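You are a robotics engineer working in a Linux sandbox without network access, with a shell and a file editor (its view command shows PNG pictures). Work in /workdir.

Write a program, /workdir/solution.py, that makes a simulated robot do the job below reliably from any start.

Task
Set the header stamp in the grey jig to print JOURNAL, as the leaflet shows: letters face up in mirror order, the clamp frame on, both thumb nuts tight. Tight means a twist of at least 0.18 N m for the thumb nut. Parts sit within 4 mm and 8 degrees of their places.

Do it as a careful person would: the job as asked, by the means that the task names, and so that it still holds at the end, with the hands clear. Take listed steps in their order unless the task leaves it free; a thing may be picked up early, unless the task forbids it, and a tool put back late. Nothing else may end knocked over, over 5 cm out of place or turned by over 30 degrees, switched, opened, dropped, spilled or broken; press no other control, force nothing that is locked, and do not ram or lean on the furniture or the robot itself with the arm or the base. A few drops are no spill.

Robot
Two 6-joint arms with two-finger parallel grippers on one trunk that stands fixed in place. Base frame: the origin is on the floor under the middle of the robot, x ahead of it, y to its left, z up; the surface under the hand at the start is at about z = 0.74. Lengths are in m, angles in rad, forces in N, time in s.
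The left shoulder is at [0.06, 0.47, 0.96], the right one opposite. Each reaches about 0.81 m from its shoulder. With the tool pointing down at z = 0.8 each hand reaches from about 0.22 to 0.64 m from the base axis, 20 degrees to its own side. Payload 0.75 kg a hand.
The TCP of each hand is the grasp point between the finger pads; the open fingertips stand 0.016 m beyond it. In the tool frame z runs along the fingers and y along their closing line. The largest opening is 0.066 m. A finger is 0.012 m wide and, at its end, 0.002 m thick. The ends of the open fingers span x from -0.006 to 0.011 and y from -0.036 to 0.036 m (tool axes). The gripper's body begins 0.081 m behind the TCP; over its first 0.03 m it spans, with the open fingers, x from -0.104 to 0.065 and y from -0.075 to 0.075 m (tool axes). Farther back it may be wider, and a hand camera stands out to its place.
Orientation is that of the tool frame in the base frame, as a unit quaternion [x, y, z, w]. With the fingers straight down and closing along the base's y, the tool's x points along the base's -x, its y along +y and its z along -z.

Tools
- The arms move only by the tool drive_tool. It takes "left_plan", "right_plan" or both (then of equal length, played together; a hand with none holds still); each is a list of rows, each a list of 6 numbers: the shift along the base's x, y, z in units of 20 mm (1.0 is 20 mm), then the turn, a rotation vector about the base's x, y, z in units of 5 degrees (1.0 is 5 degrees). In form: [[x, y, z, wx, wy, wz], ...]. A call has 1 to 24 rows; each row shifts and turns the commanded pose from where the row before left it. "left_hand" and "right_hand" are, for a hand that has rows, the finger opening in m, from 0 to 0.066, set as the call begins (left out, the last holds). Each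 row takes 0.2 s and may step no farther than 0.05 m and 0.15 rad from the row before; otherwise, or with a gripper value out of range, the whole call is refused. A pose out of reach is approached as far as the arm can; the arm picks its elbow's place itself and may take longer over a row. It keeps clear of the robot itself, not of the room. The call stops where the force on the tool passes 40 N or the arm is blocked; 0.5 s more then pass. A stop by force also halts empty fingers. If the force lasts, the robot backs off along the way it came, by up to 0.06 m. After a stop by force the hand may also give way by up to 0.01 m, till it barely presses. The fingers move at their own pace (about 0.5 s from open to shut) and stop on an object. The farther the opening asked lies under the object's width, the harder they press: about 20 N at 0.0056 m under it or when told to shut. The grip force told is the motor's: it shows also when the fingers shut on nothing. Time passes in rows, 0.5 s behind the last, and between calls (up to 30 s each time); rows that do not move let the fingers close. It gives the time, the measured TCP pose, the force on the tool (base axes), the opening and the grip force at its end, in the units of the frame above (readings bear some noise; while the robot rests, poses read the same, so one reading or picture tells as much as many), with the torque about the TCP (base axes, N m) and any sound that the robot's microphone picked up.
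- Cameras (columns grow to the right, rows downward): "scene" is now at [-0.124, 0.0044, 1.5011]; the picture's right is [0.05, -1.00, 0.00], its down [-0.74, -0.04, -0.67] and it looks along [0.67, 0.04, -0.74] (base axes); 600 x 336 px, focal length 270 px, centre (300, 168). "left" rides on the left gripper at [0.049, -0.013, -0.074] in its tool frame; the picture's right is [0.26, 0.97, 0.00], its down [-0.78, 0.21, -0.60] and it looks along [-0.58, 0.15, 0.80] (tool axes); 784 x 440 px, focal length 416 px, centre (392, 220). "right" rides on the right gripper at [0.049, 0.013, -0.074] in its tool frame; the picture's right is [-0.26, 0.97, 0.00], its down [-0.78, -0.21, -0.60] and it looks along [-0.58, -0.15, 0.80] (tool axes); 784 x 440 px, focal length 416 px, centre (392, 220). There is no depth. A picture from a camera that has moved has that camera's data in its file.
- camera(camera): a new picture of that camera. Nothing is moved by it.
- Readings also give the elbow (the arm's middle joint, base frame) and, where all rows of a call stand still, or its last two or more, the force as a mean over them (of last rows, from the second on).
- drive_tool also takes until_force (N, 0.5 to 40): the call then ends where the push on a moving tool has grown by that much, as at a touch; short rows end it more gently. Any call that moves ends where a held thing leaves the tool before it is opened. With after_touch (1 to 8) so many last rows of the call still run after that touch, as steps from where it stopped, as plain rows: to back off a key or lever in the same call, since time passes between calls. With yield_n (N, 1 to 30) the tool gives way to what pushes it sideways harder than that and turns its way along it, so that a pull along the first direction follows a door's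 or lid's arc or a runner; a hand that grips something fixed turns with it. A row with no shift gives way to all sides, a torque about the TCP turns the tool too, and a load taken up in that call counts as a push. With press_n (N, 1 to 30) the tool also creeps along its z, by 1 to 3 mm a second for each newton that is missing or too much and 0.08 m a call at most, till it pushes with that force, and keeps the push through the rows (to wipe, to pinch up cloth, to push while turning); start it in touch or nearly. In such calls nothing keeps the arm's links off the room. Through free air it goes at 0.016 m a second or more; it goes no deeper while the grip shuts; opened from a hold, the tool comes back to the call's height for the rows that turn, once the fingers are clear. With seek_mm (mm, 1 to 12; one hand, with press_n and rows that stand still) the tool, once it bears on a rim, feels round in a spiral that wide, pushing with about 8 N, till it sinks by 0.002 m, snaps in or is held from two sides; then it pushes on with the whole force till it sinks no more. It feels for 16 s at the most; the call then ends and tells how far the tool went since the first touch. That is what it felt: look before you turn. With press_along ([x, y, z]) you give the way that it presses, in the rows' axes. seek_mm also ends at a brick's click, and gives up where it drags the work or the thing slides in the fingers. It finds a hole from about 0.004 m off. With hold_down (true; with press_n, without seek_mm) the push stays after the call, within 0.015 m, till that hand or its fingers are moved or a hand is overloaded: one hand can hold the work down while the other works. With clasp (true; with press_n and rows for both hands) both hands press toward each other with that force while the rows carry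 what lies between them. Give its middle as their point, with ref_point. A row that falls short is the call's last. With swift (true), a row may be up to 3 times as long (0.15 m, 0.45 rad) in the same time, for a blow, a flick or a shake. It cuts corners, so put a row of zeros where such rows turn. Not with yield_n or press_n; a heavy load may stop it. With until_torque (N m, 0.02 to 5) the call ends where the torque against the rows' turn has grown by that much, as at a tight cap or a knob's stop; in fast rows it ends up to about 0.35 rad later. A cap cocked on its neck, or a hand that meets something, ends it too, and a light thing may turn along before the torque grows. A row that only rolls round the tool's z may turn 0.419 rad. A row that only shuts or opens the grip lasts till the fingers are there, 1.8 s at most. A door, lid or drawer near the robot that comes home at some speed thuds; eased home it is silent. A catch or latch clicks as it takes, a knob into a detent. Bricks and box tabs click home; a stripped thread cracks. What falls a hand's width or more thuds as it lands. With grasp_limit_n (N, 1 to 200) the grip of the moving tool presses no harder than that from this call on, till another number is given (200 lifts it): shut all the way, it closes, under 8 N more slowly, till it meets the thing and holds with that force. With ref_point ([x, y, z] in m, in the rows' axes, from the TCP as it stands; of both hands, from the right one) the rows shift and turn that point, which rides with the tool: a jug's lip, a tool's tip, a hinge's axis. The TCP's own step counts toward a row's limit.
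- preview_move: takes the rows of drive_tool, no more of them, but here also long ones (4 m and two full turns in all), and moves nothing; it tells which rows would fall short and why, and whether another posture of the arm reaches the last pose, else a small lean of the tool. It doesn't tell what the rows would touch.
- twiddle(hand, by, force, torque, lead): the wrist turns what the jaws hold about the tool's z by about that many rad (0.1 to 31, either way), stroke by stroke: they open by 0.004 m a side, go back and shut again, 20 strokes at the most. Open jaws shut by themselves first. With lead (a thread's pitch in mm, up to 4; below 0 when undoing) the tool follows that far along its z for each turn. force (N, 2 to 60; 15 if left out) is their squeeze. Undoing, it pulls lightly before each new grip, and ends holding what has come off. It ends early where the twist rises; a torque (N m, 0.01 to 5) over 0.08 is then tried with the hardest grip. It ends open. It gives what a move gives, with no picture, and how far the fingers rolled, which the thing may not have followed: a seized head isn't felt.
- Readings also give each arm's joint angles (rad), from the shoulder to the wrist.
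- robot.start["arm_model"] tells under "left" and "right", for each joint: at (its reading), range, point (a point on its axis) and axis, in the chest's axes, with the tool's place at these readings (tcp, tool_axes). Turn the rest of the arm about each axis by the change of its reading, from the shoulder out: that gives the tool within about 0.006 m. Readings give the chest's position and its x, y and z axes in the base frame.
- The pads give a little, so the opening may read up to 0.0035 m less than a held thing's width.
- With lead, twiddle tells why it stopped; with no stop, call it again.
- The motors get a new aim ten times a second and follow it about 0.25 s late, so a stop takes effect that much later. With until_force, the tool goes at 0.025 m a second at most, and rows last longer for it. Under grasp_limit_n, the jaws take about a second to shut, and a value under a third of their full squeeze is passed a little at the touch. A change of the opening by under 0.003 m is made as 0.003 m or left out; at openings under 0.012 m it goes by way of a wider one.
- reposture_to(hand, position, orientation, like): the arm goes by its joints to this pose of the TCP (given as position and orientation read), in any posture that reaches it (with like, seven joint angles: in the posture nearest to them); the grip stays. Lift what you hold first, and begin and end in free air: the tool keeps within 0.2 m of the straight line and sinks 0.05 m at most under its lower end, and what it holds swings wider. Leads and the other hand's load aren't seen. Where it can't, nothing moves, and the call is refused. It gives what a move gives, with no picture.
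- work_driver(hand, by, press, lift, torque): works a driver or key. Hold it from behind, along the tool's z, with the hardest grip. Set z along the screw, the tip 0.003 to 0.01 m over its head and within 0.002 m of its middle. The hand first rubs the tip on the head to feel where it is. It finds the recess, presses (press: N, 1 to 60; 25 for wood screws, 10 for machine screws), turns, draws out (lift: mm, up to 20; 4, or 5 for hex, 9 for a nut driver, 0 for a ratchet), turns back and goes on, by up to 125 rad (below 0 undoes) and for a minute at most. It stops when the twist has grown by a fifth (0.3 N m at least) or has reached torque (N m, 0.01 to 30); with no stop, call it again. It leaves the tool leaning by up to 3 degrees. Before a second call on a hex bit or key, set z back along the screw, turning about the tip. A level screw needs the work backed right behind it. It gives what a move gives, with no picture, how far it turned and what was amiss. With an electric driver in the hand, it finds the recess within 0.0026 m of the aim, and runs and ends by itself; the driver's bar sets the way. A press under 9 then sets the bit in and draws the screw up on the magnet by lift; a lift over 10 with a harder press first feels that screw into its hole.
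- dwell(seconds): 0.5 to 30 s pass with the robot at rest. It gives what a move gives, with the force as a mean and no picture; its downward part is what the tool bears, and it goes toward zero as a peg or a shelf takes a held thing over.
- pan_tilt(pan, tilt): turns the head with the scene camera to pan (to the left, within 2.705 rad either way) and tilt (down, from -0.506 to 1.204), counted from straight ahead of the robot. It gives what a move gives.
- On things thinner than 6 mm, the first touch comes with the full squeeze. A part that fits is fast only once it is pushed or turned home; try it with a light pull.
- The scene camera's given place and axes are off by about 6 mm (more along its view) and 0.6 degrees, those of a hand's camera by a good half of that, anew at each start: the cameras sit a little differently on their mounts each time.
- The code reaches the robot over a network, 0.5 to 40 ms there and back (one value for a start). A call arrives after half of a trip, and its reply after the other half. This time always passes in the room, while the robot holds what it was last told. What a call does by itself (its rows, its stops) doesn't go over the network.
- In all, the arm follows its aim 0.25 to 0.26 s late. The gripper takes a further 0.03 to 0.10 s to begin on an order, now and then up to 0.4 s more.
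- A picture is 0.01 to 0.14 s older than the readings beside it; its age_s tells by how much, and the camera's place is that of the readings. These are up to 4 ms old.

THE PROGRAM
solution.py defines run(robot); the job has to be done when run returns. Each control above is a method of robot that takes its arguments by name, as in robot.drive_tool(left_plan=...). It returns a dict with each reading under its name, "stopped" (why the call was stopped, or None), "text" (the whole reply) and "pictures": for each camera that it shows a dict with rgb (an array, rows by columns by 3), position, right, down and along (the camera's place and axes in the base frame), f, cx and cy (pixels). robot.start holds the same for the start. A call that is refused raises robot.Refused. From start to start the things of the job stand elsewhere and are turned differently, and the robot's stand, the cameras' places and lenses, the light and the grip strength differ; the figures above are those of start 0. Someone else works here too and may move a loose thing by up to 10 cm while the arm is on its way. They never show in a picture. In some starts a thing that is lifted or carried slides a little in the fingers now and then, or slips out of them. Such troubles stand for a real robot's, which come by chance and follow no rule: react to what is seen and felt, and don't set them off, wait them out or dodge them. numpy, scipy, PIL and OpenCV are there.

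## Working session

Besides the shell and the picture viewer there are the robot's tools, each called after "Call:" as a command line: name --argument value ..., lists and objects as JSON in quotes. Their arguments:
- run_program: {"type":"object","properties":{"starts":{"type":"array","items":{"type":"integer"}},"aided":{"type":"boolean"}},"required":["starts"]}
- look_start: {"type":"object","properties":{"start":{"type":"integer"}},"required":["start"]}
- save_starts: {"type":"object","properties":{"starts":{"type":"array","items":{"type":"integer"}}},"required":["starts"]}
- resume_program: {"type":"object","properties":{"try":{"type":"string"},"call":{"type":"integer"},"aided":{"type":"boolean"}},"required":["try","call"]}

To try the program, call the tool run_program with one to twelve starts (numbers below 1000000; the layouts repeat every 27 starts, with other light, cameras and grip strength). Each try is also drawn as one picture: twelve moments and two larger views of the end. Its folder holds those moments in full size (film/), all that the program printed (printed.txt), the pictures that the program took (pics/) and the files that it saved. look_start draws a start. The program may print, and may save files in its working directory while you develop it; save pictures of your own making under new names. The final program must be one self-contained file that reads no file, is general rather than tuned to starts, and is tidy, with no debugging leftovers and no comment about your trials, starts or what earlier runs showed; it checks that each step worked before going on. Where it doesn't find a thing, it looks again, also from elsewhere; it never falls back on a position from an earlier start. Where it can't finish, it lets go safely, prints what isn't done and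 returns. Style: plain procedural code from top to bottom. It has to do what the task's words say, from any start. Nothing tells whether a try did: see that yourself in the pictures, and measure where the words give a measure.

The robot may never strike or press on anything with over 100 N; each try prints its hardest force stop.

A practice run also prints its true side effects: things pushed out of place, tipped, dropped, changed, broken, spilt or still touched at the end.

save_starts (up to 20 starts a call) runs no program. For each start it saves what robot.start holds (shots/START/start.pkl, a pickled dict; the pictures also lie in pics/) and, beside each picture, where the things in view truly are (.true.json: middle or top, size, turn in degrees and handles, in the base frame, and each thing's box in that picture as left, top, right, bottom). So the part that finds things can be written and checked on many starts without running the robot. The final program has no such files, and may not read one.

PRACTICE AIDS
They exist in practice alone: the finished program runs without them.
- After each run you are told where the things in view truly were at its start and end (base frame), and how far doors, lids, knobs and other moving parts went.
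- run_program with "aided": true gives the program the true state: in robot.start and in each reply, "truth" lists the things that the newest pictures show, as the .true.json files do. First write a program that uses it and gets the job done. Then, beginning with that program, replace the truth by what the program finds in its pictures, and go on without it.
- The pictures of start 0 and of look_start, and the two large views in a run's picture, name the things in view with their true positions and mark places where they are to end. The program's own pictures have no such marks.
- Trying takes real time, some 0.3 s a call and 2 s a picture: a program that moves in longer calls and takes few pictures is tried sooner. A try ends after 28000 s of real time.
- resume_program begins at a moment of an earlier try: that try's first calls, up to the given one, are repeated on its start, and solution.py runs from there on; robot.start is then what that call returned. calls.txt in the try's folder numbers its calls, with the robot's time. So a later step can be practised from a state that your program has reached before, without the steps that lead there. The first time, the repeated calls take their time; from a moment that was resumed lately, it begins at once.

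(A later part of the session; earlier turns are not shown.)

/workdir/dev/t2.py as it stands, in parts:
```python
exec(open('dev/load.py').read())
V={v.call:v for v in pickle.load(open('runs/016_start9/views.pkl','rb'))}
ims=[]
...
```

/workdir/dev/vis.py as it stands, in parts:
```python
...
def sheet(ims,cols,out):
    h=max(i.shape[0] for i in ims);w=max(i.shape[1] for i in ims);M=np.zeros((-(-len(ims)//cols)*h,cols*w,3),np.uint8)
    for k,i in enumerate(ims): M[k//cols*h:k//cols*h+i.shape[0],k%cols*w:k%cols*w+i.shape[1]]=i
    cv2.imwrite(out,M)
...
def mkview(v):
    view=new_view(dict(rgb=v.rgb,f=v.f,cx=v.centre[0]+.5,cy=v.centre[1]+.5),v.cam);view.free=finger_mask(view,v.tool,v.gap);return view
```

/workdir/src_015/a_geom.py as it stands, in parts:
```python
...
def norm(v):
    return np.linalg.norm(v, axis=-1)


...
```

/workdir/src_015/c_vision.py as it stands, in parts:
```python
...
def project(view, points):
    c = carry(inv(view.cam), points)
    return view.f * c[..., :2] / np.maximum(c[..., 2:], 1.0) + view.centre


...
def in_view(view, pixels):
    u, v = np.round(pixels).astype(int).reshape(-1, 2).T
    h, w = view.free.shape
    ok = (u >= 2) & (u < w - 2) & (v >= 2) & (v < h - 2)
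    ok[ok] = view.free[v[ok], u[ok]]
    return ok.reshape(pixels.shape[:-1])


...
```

```bash
cd /workdir && cat src/g_job.py dev/tum.py dev/hooks.py dev/t3.py dev/load.py build.py
```

```text
# ---------------------------------------------------------------- the job

RESTING = np.diag(np.r_[2, 2, 1.5, 0.015, 0.015, 0.05] ** 2)
TIGHT, WRIST_FRICTION, STROKE, NUT_GAP = 0.18, 0.04, 2.85, 38.0
IN_HAND = np.diag(np.r_[2, 0.6, 2, 0.03, 0.1, 0.03] ** 2)


def lose(part):
    part.last, part.pose, part.done = part.pose if part.pose is not None else part.last, None, False


def pick(world, part):
    """Looks at a part from above its grip, takes it and checks the hold. Gives the arm that holds it, or None."""
    for _ in range(3):
        plan, before = plan_pick(world, part), part.pose
        if not np.isfinite(plan.cost):
            return None
        arm, tool = plan.arm, part.pose @ inv(plan.grip)
        make_way(world, arm)
        travel(world, arm, moved(tool, max(40, CLEAR - 6 - lowest(arm, tool)) * tool[:3, 2] / tool[2, 2]), WIDE)
        view = look(world, arm)
        if not refind(world, view, part, RESTING):
            lose(part)
        notice(world, view)
        if part.pose is None:
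            return None
        if part.shape is NUT:
            part.pose = pose(part.pose[:3, 3], before[:3, :3])
        change = between(before, part.pose)
        if norm(change[:3]) + 60 * norm(change[3:]) < 9:
            break
    else:
        return None
    if not line_up(world, arm, plan.grip, moved(part.pose, 4 * Z), 1.4, gap=plan.width + OPENING):
        return None
    sink(world, arm, plan.grip, part.pose)
    set_fingers(world, arm, 0)
    if abs(arm.gap - plan.width + 1.5) > 3.5:
        set_fingers(world, arm, plan.width + OPENING)
        return None
    arm.load, arm.grip, arm.width = part, inv(tool_of(arm)) @ part.pose, plan.width
    lose(part)
    return arm


def measure_grip(world, arm, view):
    """Measures how the part sits in the fingers. False where the view doesn't show it there."""
    tool, axes = tool_of(arm), np.kron(np.eye(2), tool_of(arm)[:3, :3])
    for wide in (False, True):
        fit = locate(view, arm.load.shape, tool @ arm.grip, axes @ IN_HAND @ axes.T * (4 if wide else 1), (), None, wide)
        if fit.count >= 30 and fit.score > 0.55:
            arm.grip = inv(tool) @ fit.pose
            return True
    return False


def letter_place(world, letter, packed=False):
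    """A letter's y in the pocket: against its neighbour as that stands, or with the whole row packed to the right end."""
    k = WORD.index(letter)
    end = -POCKET_END + sum(WIDTH[other] for other in WORD[:k])
    if k and not packed:
        end = max(end, (inv(world.stamp.pose) @ world.parts[WORD[k - 1]].pose)[1, 3] + WIDTH[WORD[k - 1]] / 2)
    return end + WIDTH[letter] / 2


def goal_of(world, part):
    if part.name in WORD:
        return world.stamp.pose @ pose((0, letter_place(world, part.name), FLOOR))
    if part.shape is FRAME:
        return world.stamp.pose @ pose(RIM * Z)
    return world.stamp.pose @ pose((0, part.side * STUD_Y, THREAD_TOP))


def insert_letter(world, arm, goal):
    """Lowers the held letter into the pocket beside its neighbour, and pushes the row together with it."""
    letter = arm.load.name
    room = POCKET_END - letter_place(world, letter) - WIDTH[letter] / 2
    aside = min(3.5, room / 2 + 0.3)
    if not (line_up(world, arm, arm.grip, goal @ pose((0, max(aside, 3), 37)), 1.6)
            and line_up(world, arm, arm.grip, goal @ pose((0, aside, 11)), 0.9)
            and work_down(world, arm, goal @ pose((0, aside, -0.5)), 3.5)):
        return False
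    if letter != WORD[-1]:
        tool, along = goal @ pose((0, aside, -0.5)) @ inv(arm.grip), world.stamp.pose[:2, 1]
        before = (inv(world.stamp.pose) @ tool_of(arm) @ arm.grip)[1, 3]
        push = min(12, before - letter_place(world, letter, True) + 3)
        swing(world, arm, tool, [(*(-share * push * along), 0) for share in (0.35, 0.7, 1)])
        after = (inv(world.stamp.pose) @ tool_of(arm) @ arm.grip)[1, 3]
        swing(world, arm, tool, [(*((after - before) * along), 0)])
    return True


def insert_frame(world, arm, goal):
    return (line_up(world, arm, arm.grip, moved(goal, 29 * Z), 0.8, 70)
            and all(work_down(world, arm, moved(goal, height * Z), enough) for height, enough in ((16, 4), (9, 4), (-2, 7))))


def start_nut(world, arm, goal):
    return line_up(world, arm, arm.grip, moved(goal, 9 * Z), 0.7) and work_down(world, arm, moved(goal, -Z), 3.5)


def put_down(world, arm, spot):
    line_up(world, arm, arm.grip, moved(spot, 5 * Z), 3)
    return sink(world, arm, arm.grip, moved(spot, -Z)) < 5


def way_in(part, final):
    """The height from which a part is looked at before it is lowered, and what lowers it."""
    if not final:
        return 25, put_down
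    return (55, insert_letter) if part.name in WORD else (45, insert_frame) if part.shape is FRAME else (26, start_nut)


def place(world, arm):
    """Takes the held part to its goal, or else to a free spot or back where it was, and lets go there."""
    part = arm.load
    for attempt in range(7):
        part.goal = goal_of(world, part)
        plan = plan_place(world, arm, attempt < 5)
        if not np.isfinite(plan.cost):
            plan = Bag(final=False, place=part.last)
        height, put = way_in(part, plan.final)
        hover = moved(plan.place, height * Z) @ inv(arm.grip)
        travel(world, arm, hover)
        if not holding(arm):
            break
        before, stamp = arm.grip, world.stamp.pose
        seen = measure_grip(world, arm, look(world, arm))
        change = between(before, arm.grip)
        if attempt < 6 and (norm(change[:3]) + 40 * norm(change[3:]) > 6 or not seen and attempt < 1):
            continue
        if put(world, arm, world.stamp.pose @ inv(stamp) @ plan.place) or attempt == 6:
            part.pose, arm.load = tool_of(arm) @ arm.grip, None
            set_fingers(world, arm, arm.width + OPENING)
            travel(world, arm, hover)
            set_fingers(world, arm, WIDE)
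            view = look(world, arm)
            if not refind(world, view, part, RESTING):
                lose(part)
            elif plan.final and part.name in WORD[1:]:
                refind(world, view, world.parts[WORD[WORD.index(part.name) - 1]], RESTING)
            return
        if not holding(arm):
            break
    part.last, arm.load = tool_of(arm), None
    travel(world, arm, aloft(arm, tool_of(arm)), WIDE)


def seated(world, part):
    miss = between(goal_of(world, part), part.pose)
    if part.shape is NUT:
        return norm(miss[:2]) < 2.5 and miss[2] < 3 and lean_of(part.pose) < 8
    if part.shape is FRAME:
        return norm(miss[:2]) < 3 and abs(miss[2]) < 2 and lean_of(part.pose) < 2.5
    slack = (inv(world.stamp.pose) @ part.pose)[1, 3] - letter_place(world, part.name, True)
    return (abs(miss[0]) < 2 and -2.5 < slack < {"A": 2, "L": 5}.get(part.name, 6) and abs(miss[2]) < 2.5
            and lean_of(part.pose) < 4 and abs(miss[5]) < 0.1)


def fit_part(world, part):
    for _ in range(8):
        if part.pose is None and not (find_frame(world) if part.shape is FRAME else search(world, [part], 12)):
            return False
        part.goal = goal_of(world, part)
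        arm = pick(world, part)
        if arm is not None:
            place(world, arm)
            if part.pose is not None and seated(world, part):
                return True
    return False


def grip_nut(world, arm, pads, wrist):
    """Lets go of a nut on its stud, rolls the wrist to an angle, and grips the nut anew. pads: where the pads are to be."""
    if holding(arm):
        set_fingers(world, arm, NUT_GAP)
    follow(world, arm, lift_path(arm, max(2, pads[2, 3] + PAD + 14 - tool_of(arm)[2, 3])))
    if abs(wrist - arm.q[5]) > 0.1:
        roll(world, arm, wrist - arm.q[5])
    q = read_joints(arm, pads @ pose(-PAD * Z))
    goal = true_tool(arm, np.r_[q[:5], wrist]) @ pose(PAD * Z)
    line_up(world, arm, pose(PAD * Z), goal, 1.1, gap=NUT_GAP)
    miss = between(goal, tool_of(arm) @ pose(PAD * Z))
    if norm(miss[:2]) > 3 or abs(miss[2]) > 3.5:
        return False
    set_fingers(world, arm, 0)
    return holding(arm)


def twist_tight(world, arm, pads):
    """Twists a run-down nut on in small steps, from fresh grips, till the fingers only slip. Gives the twists felt."""
    peaks = []
    while len(peaks) < 5 or len(peaks) < 10 and sorted(peaks)[-2] < TIGHT + WRIST_FRICTION < max(peaks) + 0.08:
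        twists = [0.0]
        if grip_nut(world, arm, pads, arm.q[5] if arm.q[5] < STROKE - 0.4 else -STROKE):
            while len(twists) < 6 and roll(world, arm, 0.065) and holding(arm):
                twists.append(arm.twist)
        peaks.append(max(twists))
    return sorted(peaks)[-2] - WRIST_FRICTION


def tighten(world, nut):
    """Runs a nut down its stud, stroke by stroke, and twists it tight."""
    middle = carry(world.stamp.pose, (0, nut.side * STUD_Y, FRAME_TOP + 11))
    arm = nearer_arm(world, middle)
    outward = (middle - arm.shoulder) * [1, 1, 0] / norm((middle - arm.shoulder)[:2])
    leans = np.arange(0, 14, 0.5)
    choices = np.array([pose(middle, turn(np.cross(outward, Z), lean) @ DOWN) for lean in leans])
    pads = choices[(strain(arm, choices @ pose(-PAD * Z)) + (leans / 5) ** 2).argmin()]
    hover = moved(pads @ pose(-PAD * Z), 30 * Z)
    make_way(world, arm)
    travel(world, arm, true_tool(arm, np.r_[read_joints(arm, hover)[:5], np.clip(arm.q[5], -2, 2)]), WIDE)
    for _ in range(4):
        arm.width = NUT_WIDTH
        set_fingers(world, arm, NUT_GAP)
        for _ in range(9):
            if grip_nut(world, arm, pads, -STROKE) and not roll(world, arm, 2 * STROKE, until_torque=0.08):
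                break
        twist = twist_tight(world, arm, pads)
        if holding(arm):
            set_fingers(world, arm, NUT_GAP)
        travel(world, arm, moved(tool_of(arm), 30 * Z))
        set_fingers(world, arm, WIDE)
        nut.pose = pose(middle - 11 * Z)
        seen = refind(world, look(world, arm), nut, RESTING)
        if twist >= TIGHT and seen and nut.pose[2, 3] < TABLE + FRAME_TOP + 2:
            return True
    return False


def new_world(robot):
    world = Bag(robot=robot, parts=new_parts(), rests=[], bare=np.zeros(GROUND.shape[:2], bool))
    world.arms = [Bag(name=name, shoulder=np.array([60, 470 * side, 960.0]), errors=np.zeros(15), load=None)
                  for name, side in SHOULDER_SIDE.items()]
    take_readings(world, robot.start)
    for arm in world.arms:
        reset_aim(arm)
        arm.mount = inv(tool_of(arm)) @ camera_pose(robot.start["pictures"][arm.name])
    world.parts["first nut"].side, world.parts["second nut"].side = SIDES
    return world


def run(robot):
    world = new_world(robot)
    if find_stamp(world):
        find_frame(world)
        search(world, [part for part in world.parts.values() if part.shape is not FRAME], 9)
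        for part in world.parts.values():
            part.done = fit_part(world, part) and (part.shape is not NUT or tighten(world, part))
            if not part.done:
                break
    for arm in world.arms:
        park(world, arm)
def middle_of(shape):
    return (shape.points.min(0) + shape.points.max(0)) / 2


def resting_turns(shape):
    """The ways in which a letter's block or a nut may come to lie."""
    if shape is NUT:
        ways = [(turn(X, 0), 360), (turn(X, 180), 360), (turn(X, 90), 20), (turn(X, 28), 60), (turn(X, 152), 60)]
    else:
        ways = [(turn(X, 90), 15), (turn(Y, 100), 15), (turn(X, 180), 15)]
    return [turn(Z, yaw) @ R for R, step in ways for yaw in range(0, 360, step)]


def edge_maps(view):
    """For eight directions, how clearly the picture shows an edge across that direction near each pixel."""
    gx, gy = (cv2.Sobel(view.tone, -1, *order, scale=0.125) for order in ((1, 0), (0, 1)))
    slopes = [norm(gx * np.cos(a) + gy * np.sin(a)) for a in np.arange(8) * np.pi / 8]
    clear = [np.maximum(0, slopes[k] - 2 * slopes[k - 4]) * view.free for k in range(8)]
    return np.array([cv2.dilate((c / (c + 1.5 * view.grain)).astype(np.float32), np.ones((5, 5), np.uint8)) for c in clear])


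def tumbled_fits(world, view, shape, colour):
    """Fits of a shape, lying in any way, to the places of a view that show edges and its colour."""
    others, eye, edges, guesses = standing(world), view.cam[:3, 3], edge_maps(view), []
    stride = int(26 * view.f / (eye[2] - TABLE + 20))
    busy = cv2.blur(np.minimum(edges[:4], edges[4:]).max(0), (stride, stride))
    filled = cv2.blur(colour.astype(np.float32), (stride // 2,) * 2)
    whole = Bag(**{**vars(view), "free": np.ones_like(view.free)})
    h, w = view.free.shape
    for pixel in np.mgrid[stride // 2:w:stride, stride // 2:h:stride].reshape(2, -1).T:
        d = rays(view, [pixel])
        depth = min([(TABLE - eye[2]) / min(d[0, 2], -0.01)] + [cast(other, T, eye, d)[0][0] for other, T in others[:1]]) - 11
        if depth > 340 or busy[pixel[1], pixel[0]] < THR:
            continue
        shifts = np.mgrid[-stride // 2:stride // 2 + 2:2, -stride // 2:stride // 2 + 2:2].reshape(2, -1).T
        for R in resting_turns(shape):
            T = pose(eye + d[0] * depth - R @ middle_of(shape), R)
            pixels, normals, _ = edge_steps(view, T, *(a[::2] for a in seen_edges(whole, shape, T)))
            if len(pixels) < 20:
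                continue
            u, v = np.clip(np.round(np.vstack([pixel, pixels]) + shifts[:, None]).astype(int), 0, (w - 1, h - 1)).T
            way = np.round(np.arctan2(normals[:, 1], normals[:, 0]) * 8 / np.pi).astype(int) % 8
            worth = edges[way[:, None], v[1:], u[1:]].mean(0) * np.minimum(1, 1.5 * filled[v[0], u[0]])
            guesses.append((worth.max(), moved(T, rays(view, pixel + shifts[worth.argmax()]) * depth - d[0] * depth)))
    fits, tried = [], []
    for worth, T in sorted(guesses, key=lambda guess: -guess[0]):
        middle = carry(T, middle_of(shape))
        if len(fits) < 30 and sum(norm(middle - other) < 20 for other in tried) < 6:
            tried.append(middle)
            along = np.r_[(middle - eye) / norm(middle - eye), 0, 0, 0]
            fits.append(fit_edges(view, shape, T, T, spread(3, 9) + 64 * np.outer(along, along), (), (5, 5, 4, 3, 3, 2.5, 2, 1.5, 1.5)))
            fits[-1].worth=worth
    return fits


# ======== dev hooks
import pickle, time, traceback, base64
DEV = Bag(log=open('log.txt', 'w'), calls=0, t=0, truth=[], n=0, world=None, views=[], t0=time.time())
np.set_printoptions(precision=2, suppress=True, linewidth=200)
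def say(*a): print(f'[{DEV.calls} {DEV.t:.0f}s]', *a, file=DEV.log, flush=True)
def fmt(s): return ' '.join(f'{v:.1f}' for v in np.r_[s[:3], np.degrees(s[3:])])
def pp(T): return 'None' if T is None else fmt(between(np.eye(4), T))
class Proxy:
    def __init__(s, r): s.r = r; s.start = r.start; s.Refused = r.Refused
    def __getattr__(s, k):
        def f(**kw):
            r = getattr(s.r, k)(**kw); DEV.calls += 1; DEV.t = r.get('t', DEV.t); DEV.last = r
            if r.get('truth'): DEV.truth = r['truth']
            extra = [l for l in r['text'].split('\n') if not l.startswith(('t:', 'left_', 'right_', 'chest', 'head', 'left joints', 'right joints')) and l.strip()]
            if k != 'camera' and (extra or r['stopped']): say('   !', k, r['stopped'], ' | '.join(extra)[:420])
            return r
        return f
def true_miss(T, shape):
    name, z = ('thumb nut', 6.5) if shape is NUT else ('clamp frame', 4) if shape is FRAME else ('header stamp block', 0) if shape is STAMP else ('letter block', 16.5)
    c = carry(T, z * Z); L = [t for t in DEV.truth if t['name'] == name]
    if not L: return ''
    t = min(L, key=lambda t: norm(np.array(t['centre']) * 1000 - c))
    return f"| truth-est {np.round(np.array(t['centre']) * 1000 - c, 1)} yaw {(t['yaw'] + 90 - yaw_of(T) + 90) % 180 - 90:.1f} tilt {t.get('tilt')}"
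def snap(view, items, tag, sc=1):
    im = cv2.resize(np.ascontiguousarray(view.rgb[:, :, ::-1]).astype(np.uint8), None, fx=sc, fy=sc, interpolation=cv2.INTER_CUBIC)
    for k, (sh, T) in enumerate(items):
        P, _ = seen_edges(view, sh, T, [i for j, i in enumerate(items) if j != k])
        for u in (project(view, carry(T, P)) + .5) * sc - .5: cv2.circle(im, tuple(int(x) for x in np.round(u * 16)), 9, [(0, 255, 0), (255, 255, 0), (0, 255, 255)][k % 3], -1, cv2.LINE_AA, 4)
    cv2.putText(im, f'{DEV.calls} {tag}', (3, 14), 0, .5, (0, 255, 255), 1); cv2.imwrite(f'd{DEV.calls:03d}_{tag}.jpg', im)
def wrap(name, after=None, before=None):
    if name not in globals(): return
    f = globals()[name]
    def g(*a, **k):
        if before: before(*a, **k)
        r = f(*a, **k)
        if after: after(r, *a, **k)
        return r
    globals()[name] = g
def _loc(r, *a, **k): DEV.fit = r
wrap('locate', _loc); wrap('fit_edges', _loc)
def fs(): return f'score {DEV.fit.score:.2f} alike {getattr(DEV.fit, "alike", 0):.2f} n {DEV.fit.count}'
def _bs(w, arm, v): DEV.fit = None; DEV.sp = w.stamp.pose
def _ss(r, w, arm, v):
    if DEV.fit: say('  stamp', arm.name, r, fs(), 'seen-model', fmt(between(DEV.sp, DEV.fit.pose)), 'rest', fmt(between(w.stamp.pose, true_camera(arm, arm.q) @ w.sights[-1].pose)) if r else '')
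wrap('sight_stamp', _ss, _bs)
def _lk(v, w, arm): DEV.views.append(Bag(call=DEV.calls, rgb=v.rgb.astype(np.uint8), cam=v.cam, f=v.f, centre=v.centre, tool=tool_of(arm), gap=arm.gap, arm=arm.name, truth=DEV.truth))
wrap('look', _lk)
def _br(w, v, p, *a, **k): DEV.was = p.pose
def _rf(r, w, v, p, *a, **k):
    say('  refind', p.name, r, fs(), 'moved', fmt(between(DEV.was, DEV.fit.pose)), true_miss(DEV.fit.pose, p.shape)); snap(v, [(p.shape, DEV.fit.pose)] + standing(w, p), 'refind')
wrap('refind', _rf, _br)
def _bg(w, arm, v): DEV.was = tool_of(arm) @ arm.grip
def _mg(r, w, arm, v):
    say('  grip', r, fs(), 'moved', fmt(between(DEV.was, DEV.fit.pose)), f'gap {arm.gap:.1f}', true_miss(DEV.fit.pose, arm.load.shape)); snap(v, [(arm.load.shape, DEV.fit.pose)] + standing(w), 'grip')
wrap('measure_grip', _mg, _bg)
def _bn(w, v): DEV.known = {n: p.pose for n, p in w.parts.items()}
def _nt(r, w, v):
    for n, p in w.parts.items():
        if p.pose is not DEV.known[n]: say('  noticed', n, pp(p.pose), true_miss(p.pose, p.shape) if p.pose is not None else '')
wrap('notice', _nt, _bn)
def _pl(r, w, x, *a): say(' plan', x.name, 'NONE' if not np.isfinite(r.cost) else f'{r.arm.name} cost {r.cost:.1f} final {r.final} w {r.width} tool in part {np.round(inv(r.grip)[:3, 3], 1)} z {np.round(inv(r.grip)[:3, 2], 2)} x {np.round(inv(r.grip)[:3, 0], 1)} to {pp(r.place)}')
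wrap('plan_pick', _pl); wrap('plan_place', _pl)
wrap('learn_miss', lambda r, arm, T, g: g < .89 and say('      miss', fmt(between(T, tool_of(arm))), f'elbow {arm.q[2] - BENT:.2f}'))
wrap('line_up', lambda r, w, arm, grip, goal, *a, **k: say('   line_up', r, fmt(between(goal, tool_of(arm) @ grip)), f'z {goal[2, 3] - TABLE:.1f}'))
wrap('sink', lambda r, w, arm, grip, goal: say('   sink', fmt(between(goal, tool_of(arm) @ grip)), 'in stamp', pp(inv(w.stamp.pose) @ tool_of(arm) @ grip)))
wrap('travel', lambda r, w, arm, T, *a, **k: say('    travel', arm.name, r, np.round(T[:3, 3]), 'miss', fmt(between(T, tool_of(arm))), f'gap {arm.gap:.1f}'))
wrap('set_fingers', lambda r, w, arm, g: say('   fingers', g, f'-> {arm.gap:.1f} force', DEV.last[arm.name + '_grasp_force']))
wrap('seated', lambda r, w, p: say(' SEATED', p.name, r, fmt(between(goal_of(w, p), p.pose)), 'in stamp', pp(inv(w.stamp.pose) @ p.pose)))
wrap('roll', lambda r, w, arm, a, **k: a > 0 and say(f'   roll {a:.2f}', r, f'q5 {arm.q[5]:.2f} twist {arm.twist:.2f} gap {arm.gap:.1f} pads', np.round(carry(inv(w.stamp.pose) @ tool_of(arm), PAD * Z), 1)))
wrap('swing', lambda r, w, arm, T, sh: say('   swing', len(sh), np.round(sh[-1 if len(sh) < 5 else 0], 1), 'in stamp', pp(inv(w.stamp.pose) @ tool_of(arm) @ arm.grip)))
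wrap('twist_tight', lambda r, *a: say(f' TWIST {r:.2f}'))
wrap('tighten', lambda r, w, p: say('TIGHT', p.name, r, pp(inv(w.stamp.pose) @ p.pose), true_miss(p.pose, NUT), [t['yaw'] for t in DEV.truth if t['name'] == 'thumb nut']), lambda w, p: _fp(w, p))
wrap('scan', lambda r, v, sh, *a: say(' scan', [pp(T) for T in r]))
wrap('find_stamp', lambda r, w: say('STAMP', r, pp(w.stamp.pose), [a.errors * np.r_[[1e3] * 6, [1] * 6, [1e3] * 3] for a in w.arms]))
def _state(w):
    return dict(stamp=w.stamp, sights=w.sights, arms=w.arms, doubt=w.doubt, bare=np.packbits(w.bare), rests=[T for _, T in w.rests],
                parts={n: {k: v for k, v in vars(p).items() if k not in ('shape', 'tools', 'widths', 'efforts', 'turns', 'fuss')} for n, p in w.parts.items()})
def _fp(w, p):
    say('PART', p.name, f'real {time.time() - DEV.t0:.0f}s cpu {time.process_time():.0f}s'); DEV.world = w
    if all(a.load is None for a in w.arms): pickle.dump(_state(w), open(f'state_{DEV.calls}.pkl', 'wb'))
wrap('fit_part', lambda r, w, p: say('DONE', p.name, r), _fp)
def restore(robot, blob):
    s = pickle.loads(base64.b64decode(blob)); w = Bag(robot=robot, parts=new_parts(), stamp=s['stamp'], sights=s['sights'], arms=s['arms'], doubt=s['doubt'], rests=[(REST, T) for T in s['rests']])
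    w.bare = np.unpackbits(s['bare'])[:GROUND[..., 0].size].reshape(GROUND.shape[:2]) > 0
    for n, d in s['parts'].items(): vars(w.parts[n]).update(d)
    return w
_run = run
def run(robot):
    try:
        if 'STATE' in globals():
            DEV.calls = CALL; w = restore(Proxy(robot), STATE)
            experiment(w)
        else: _run(Proxy(robot))
    except Exception:
        say(traceback.format_exc()); print(traceback.format_exc()[-600:])
    say('END', f'real {time.time() - DEV.t0:.0f}s cpu {time.process_time():.0f}s')
    pickle.dump(DEV.views, open('views.pkl', 'wb'))
exec(open('dev/load.py').read());exec(open('dev/tum.py').read());THR=0.04
run=sys.argv[1];V=pickle.load(open(f'runs/{run}/views.pkl','rb'));w=load_world(sys.argv[2]);kind=sys.argv[3];calls=list(map(int,sys.argv[4:]))
ims=[]
for v in V:
    if calls and v.call not in calls: continue
    view=mkview(v);t0=time.time();colours=view.colours[0]
    wood = np.median(colours[view.free & (colours[..., 2] > 0.15)], 0)
    S=NUT if kind=='nut' else BLANKS[kind]
    mask=colours[...,2]>wood[2]+.2 if S is NUT else (np.abs(colours[...,1:]-wood[1:])<(.15,.25)).all(-1)&(colours[...,0]>wood[0]-.3)
    fits=sorted(tumbled_fits(w,view,S,mask),key=lambda f:-f.score);out=[];seen=[]
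    for f in fits:
        c=carry(f.pose,middle_of(S))
        if any(norm(c-s)<20 for s in seen) or f.count<45: continue
        seen.append(c);L=[t for t in v.truth if t['name']==('thumb nut' if S is NUT else 'letter block')]
        t=min(L,key=lambda t:norm(np.array(t['centre'])*1000-c)) if L else None
        e=np.array(t['centre'])*1000-c-[7,3,0] if t else np.ones(3)*99
        out.append(f"{f.score:.2f}/{f.worth:.2f} n{f.count} "+(f"[{e.round(0)} tilt {lean_of(f.pose):.0f}/{t['tilt']}]" if norm(e)<20 else 'X'))
        if f.score>.63 and not(norm(e)<20 and t['tilt']>30 and abs(lean_of(f.pose)-t['tilt'])<12):
            u=np.clip(project(view,c).astype(int),55,(729,385));im=draw(view,[(S,f.pose)],2,(u[0]-55,u[1]-55,u[0]+55,u[1]+55));cv2.putText(im,f'{v.call} {f.score:.2f}',(2,12),0,.45,(0,255,255));ims.append(im)
        if len(seen)>2:break
    vis=[t['tilt'] for t in v.truth if t['name']==('thumb nut' if S is NUT else 'letter block') and t['tilt']>30 and in_view(view,project(view,np.array([t['centre']])*1000-[7,3,0]))[0] and norm(np.array(t['centre'])*1000-view.cam[:3,3])<360]
    print(v.call,f'{time.time()-t0:.0f}s',vis,' | '.join(out),flush=True)
if ims: sheet(ims,7,'v/a.png')
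import glob as _g
for f in sorted(_g.glob('/workdir/src/*.py'))+['/workdir/dev/vis.py']: exec(compile(open(f).read(),f,'exec'))
import sys,glob,base64,re
s=''.join(open(f).read() for f in sorted(glob.glob('src/*.py')))
a=sys.argv[1:]
if a:
    s+=open('dev/hooks.py').read()
    if len(a)>1:
        s+=f"\nSTATE={base64.b64encode(open(a[1],'rb').read())!r}\nCALL={re.findall(r'[0-9]+',a[1])[-1]}\n"+open(a[2]).read()
compile(s,'solution.py','exec');open('solution.py','w').write(s);print(len(s.split('\n')),'lines')
```

```bash
cd /workdir && cat dev/vis.py dev/x3.py && cat > dev/t4.py <<'E'
exec(open('dev/load.py').read())
ims=[]
for run,calls in (('016_start9',None),('008_start6',(456,484,509))):
  V=pickle.load(open(f'runs/{run}/views.pkl','rb'))
  for v in V:
    if calls and v.call not in calls: continue
    view=mkview(v)
    for t in v.truth:
        if t['name'] in('thumb nut','letter block') and (t.get('tilt') or 0)>20:
            c=np.array(t['centre'])*1000-[7,3,0]
            d=norm(c-view.cam[:3,3]);u=project(view,c)
            if in_view(view,u[None])[0] and d<330:
                r=int(32*view.f/d);u=np.clip(u.astype(int),r,(784-r,440-r))
                im=cv2.resize(v.rgb[u[1]-r:u[1]+r,u[0]-r:u[0]+r,::-1],(196,196),interpolation=cv2.INTER_CUBIC);cv2.putText(im,f"{v.call} {t['tilt']} d{d:.0f}",(2,12),0,.45,(0,255,255));ims.append(im)
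print(len(ims));sheet(ims[:40],8,'v/a.png')
E
python3 dev/t4.py
```

```text
import json,pickle,sys,time,glob
def loadpic(f):
    d=json.load(open(f[:-4]+'.json'));d['rgb']=cv2.imread(f)[:,:,::-1];return d
def camof(d): return pose(np.array(d['position'])*1000,Rotation.from_matrix(np.array([d['right'],d['down'],d['along']]).T).as_matrix())
def draw(view,items,sc=1,crop=None,others=()):
    im=cv2.resize(np.ascontiguousarray(view.rgb[:,:,::-1]).astype(np.uint8),None,fx=sc,fy=sc,interpolation=cv2.INTER_CUBIC)
    cs,_=cv2.findContours((~view.free).astype(np.uint8),cv2.RETR_LIST,cv2.CHAIN_APPROX_SIMPLE);cv2.polylines(im,[c*sc for c in cs],True,(255,0,255),1)
    for k,(sh,T) in enumerate(items):
        P,_=seen_edges(view,sh,T,[i for j,i in enumerate(items) if j!=k])
        for u in (project(view,carry(T,P))+.5)*sc-.5: cv2.circle(im,tuple(int(x) for x in np.round(u*16)),14,[(0,255,0),(255,255,0),(0,255,255)][k%3],-1,cv2.LINE_AA,4)
    if crop is not None: im=im[crop[1]*sc:crop[3]*sc,crop[0]*sc:crop[2]*sc]
    return im
def sheet(ims,cols,out):
    h=max(i.shape[0] for i in ims);w=max(i.shape[1] for i in ims);M=np.zeros((-(-len(ims)//cols)*h,cols*w,3),np.uint8)
    for k,i in enumerate(ims): M[k//cols*h:k//cols*h+i.shape[0],k%cols*w:k%cols*w+i.shape[1]]=i
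    cv2.imwrite(out,M)
np.set_printoptions(precision=2,suppress=True,linewidth=200)
def fmt(s): return np.round(np.r_[s[:3],np.degrees(s[3:])],2)
def load_world(f):
    s=pickle.load(open(f,'rb'));w=Bag(parts=new_parts(),**{k:s[k] for k in ('stamp','sights','arms','doubt')},rests=[(REST,T) for T in s['rests']])
    w.bare=np.unpackbits(s['bare'])[:GROUND[...,0].size].reshape(GROUND.shape[:2])>0
    for n,d in s['parts'].items(): vars(w.parts[n]).update(d)
    return w
def mkview(v):
    view=new_view(dict(rgb=v.rgb,f=v.f,cx=v.centre[0]+.5,cy=v.centre[1]+.5),v.cam);view.free=finger_mask(view,v.tool,v.gap);return view

def drop(w, name, where, R=np.eye(3), moving=None, test=False):
    p = w.parts[name]; arm = None
    for _ in range(3):
        if p.pose is None: find_frame(w) if p.shape is FRAME else search(w, [p], 6)
        if p.pose is None: return
        p.goal = w.stamp.pose @ pose((0, 0, FLOOR + 10)) if name in WORD and not test else goal_of(w, p)
        start = p.pose
        arm = pick(w, p)
        if arm: break
    if not arm: return
    if test:
        for _ in range(2):
            travel(w, arm, moved(p.goal, 55 * Z) @ inv(arm.grip))
            line_up(w, arm, arm.grip, p.goal @ pose((0, 3, 37)), 1.0); line_up(w, arm, arm.grip, p.goal @ pose((0, 3, 11)), 0.6)
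    T = pose(where(start), R @ start[:3, :3]) if not test else p.goal @ pose((6, 8, 30))
    travel(w, arm, T @ inv(arm.grip))
    if moving is None: set_fingers(w, arm, 66)
    else: drive(w, arm, [np.r_[moving, 0, 0, 0]], 66)
    arm.load = None; at = T[:3, 3] * [1, 1, 0] + TABLE * Z
    kind = 'letter block' if name in WORD else 'clamp frame' if name == 'frame' else 'thumb nut'
    for n, yaw in enumerate((20, 100, -60)):
        look_at(w, nearer_arm(w, at), at, (270, 220, 180)[n], yaw, 10)
        L = [t for t in DEV.truth if t['name'] == kind and not any(q.pose is not None and norm(np.array(t['centre'][:2]) * 1000 - q.pose[:2, 3]) < 14 for q in w.parts.values())
             and not any(norm(np.array(t['centre']) * 1000 - c) < 8 for c in DEV.fallen)]
        say('DROPPED', name, T[:3, 3], L)
        if L: at = np.array(L[0]['centre']) * 1000
    DEV.fallen.append(at)
def experiment(w):
    take_readings(w, w.robot.start); DEV.fallen = []
    drop(w, 'R', None, test=True)
    drop(w, 'N', lambda T: T[:3, 3] + [0, 0, 60], turn(X, 30), (0, -30, 10))
    drop(w, 'A', lambda T: np.array([350, 60, 800]), turn(Y, 35), (60, 0, 10))
    drop(w, 'L', lambda T: carry(w.stamp.pose, (-10, 40, 75)), np.eye(3), (0, -40, 5))
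    drop(w, 'first nut', lambda T: np.array([400, 120, 810]), turn(Y, -25), (0, -100, 5))
    drop(w, 'second nut', lambda T: carry(w.stamp.pose, (-5, -85, 75)))
    pickle.dump(_state(w), open('state_end.pkl', 'wb'))
    overview(w)
30
```

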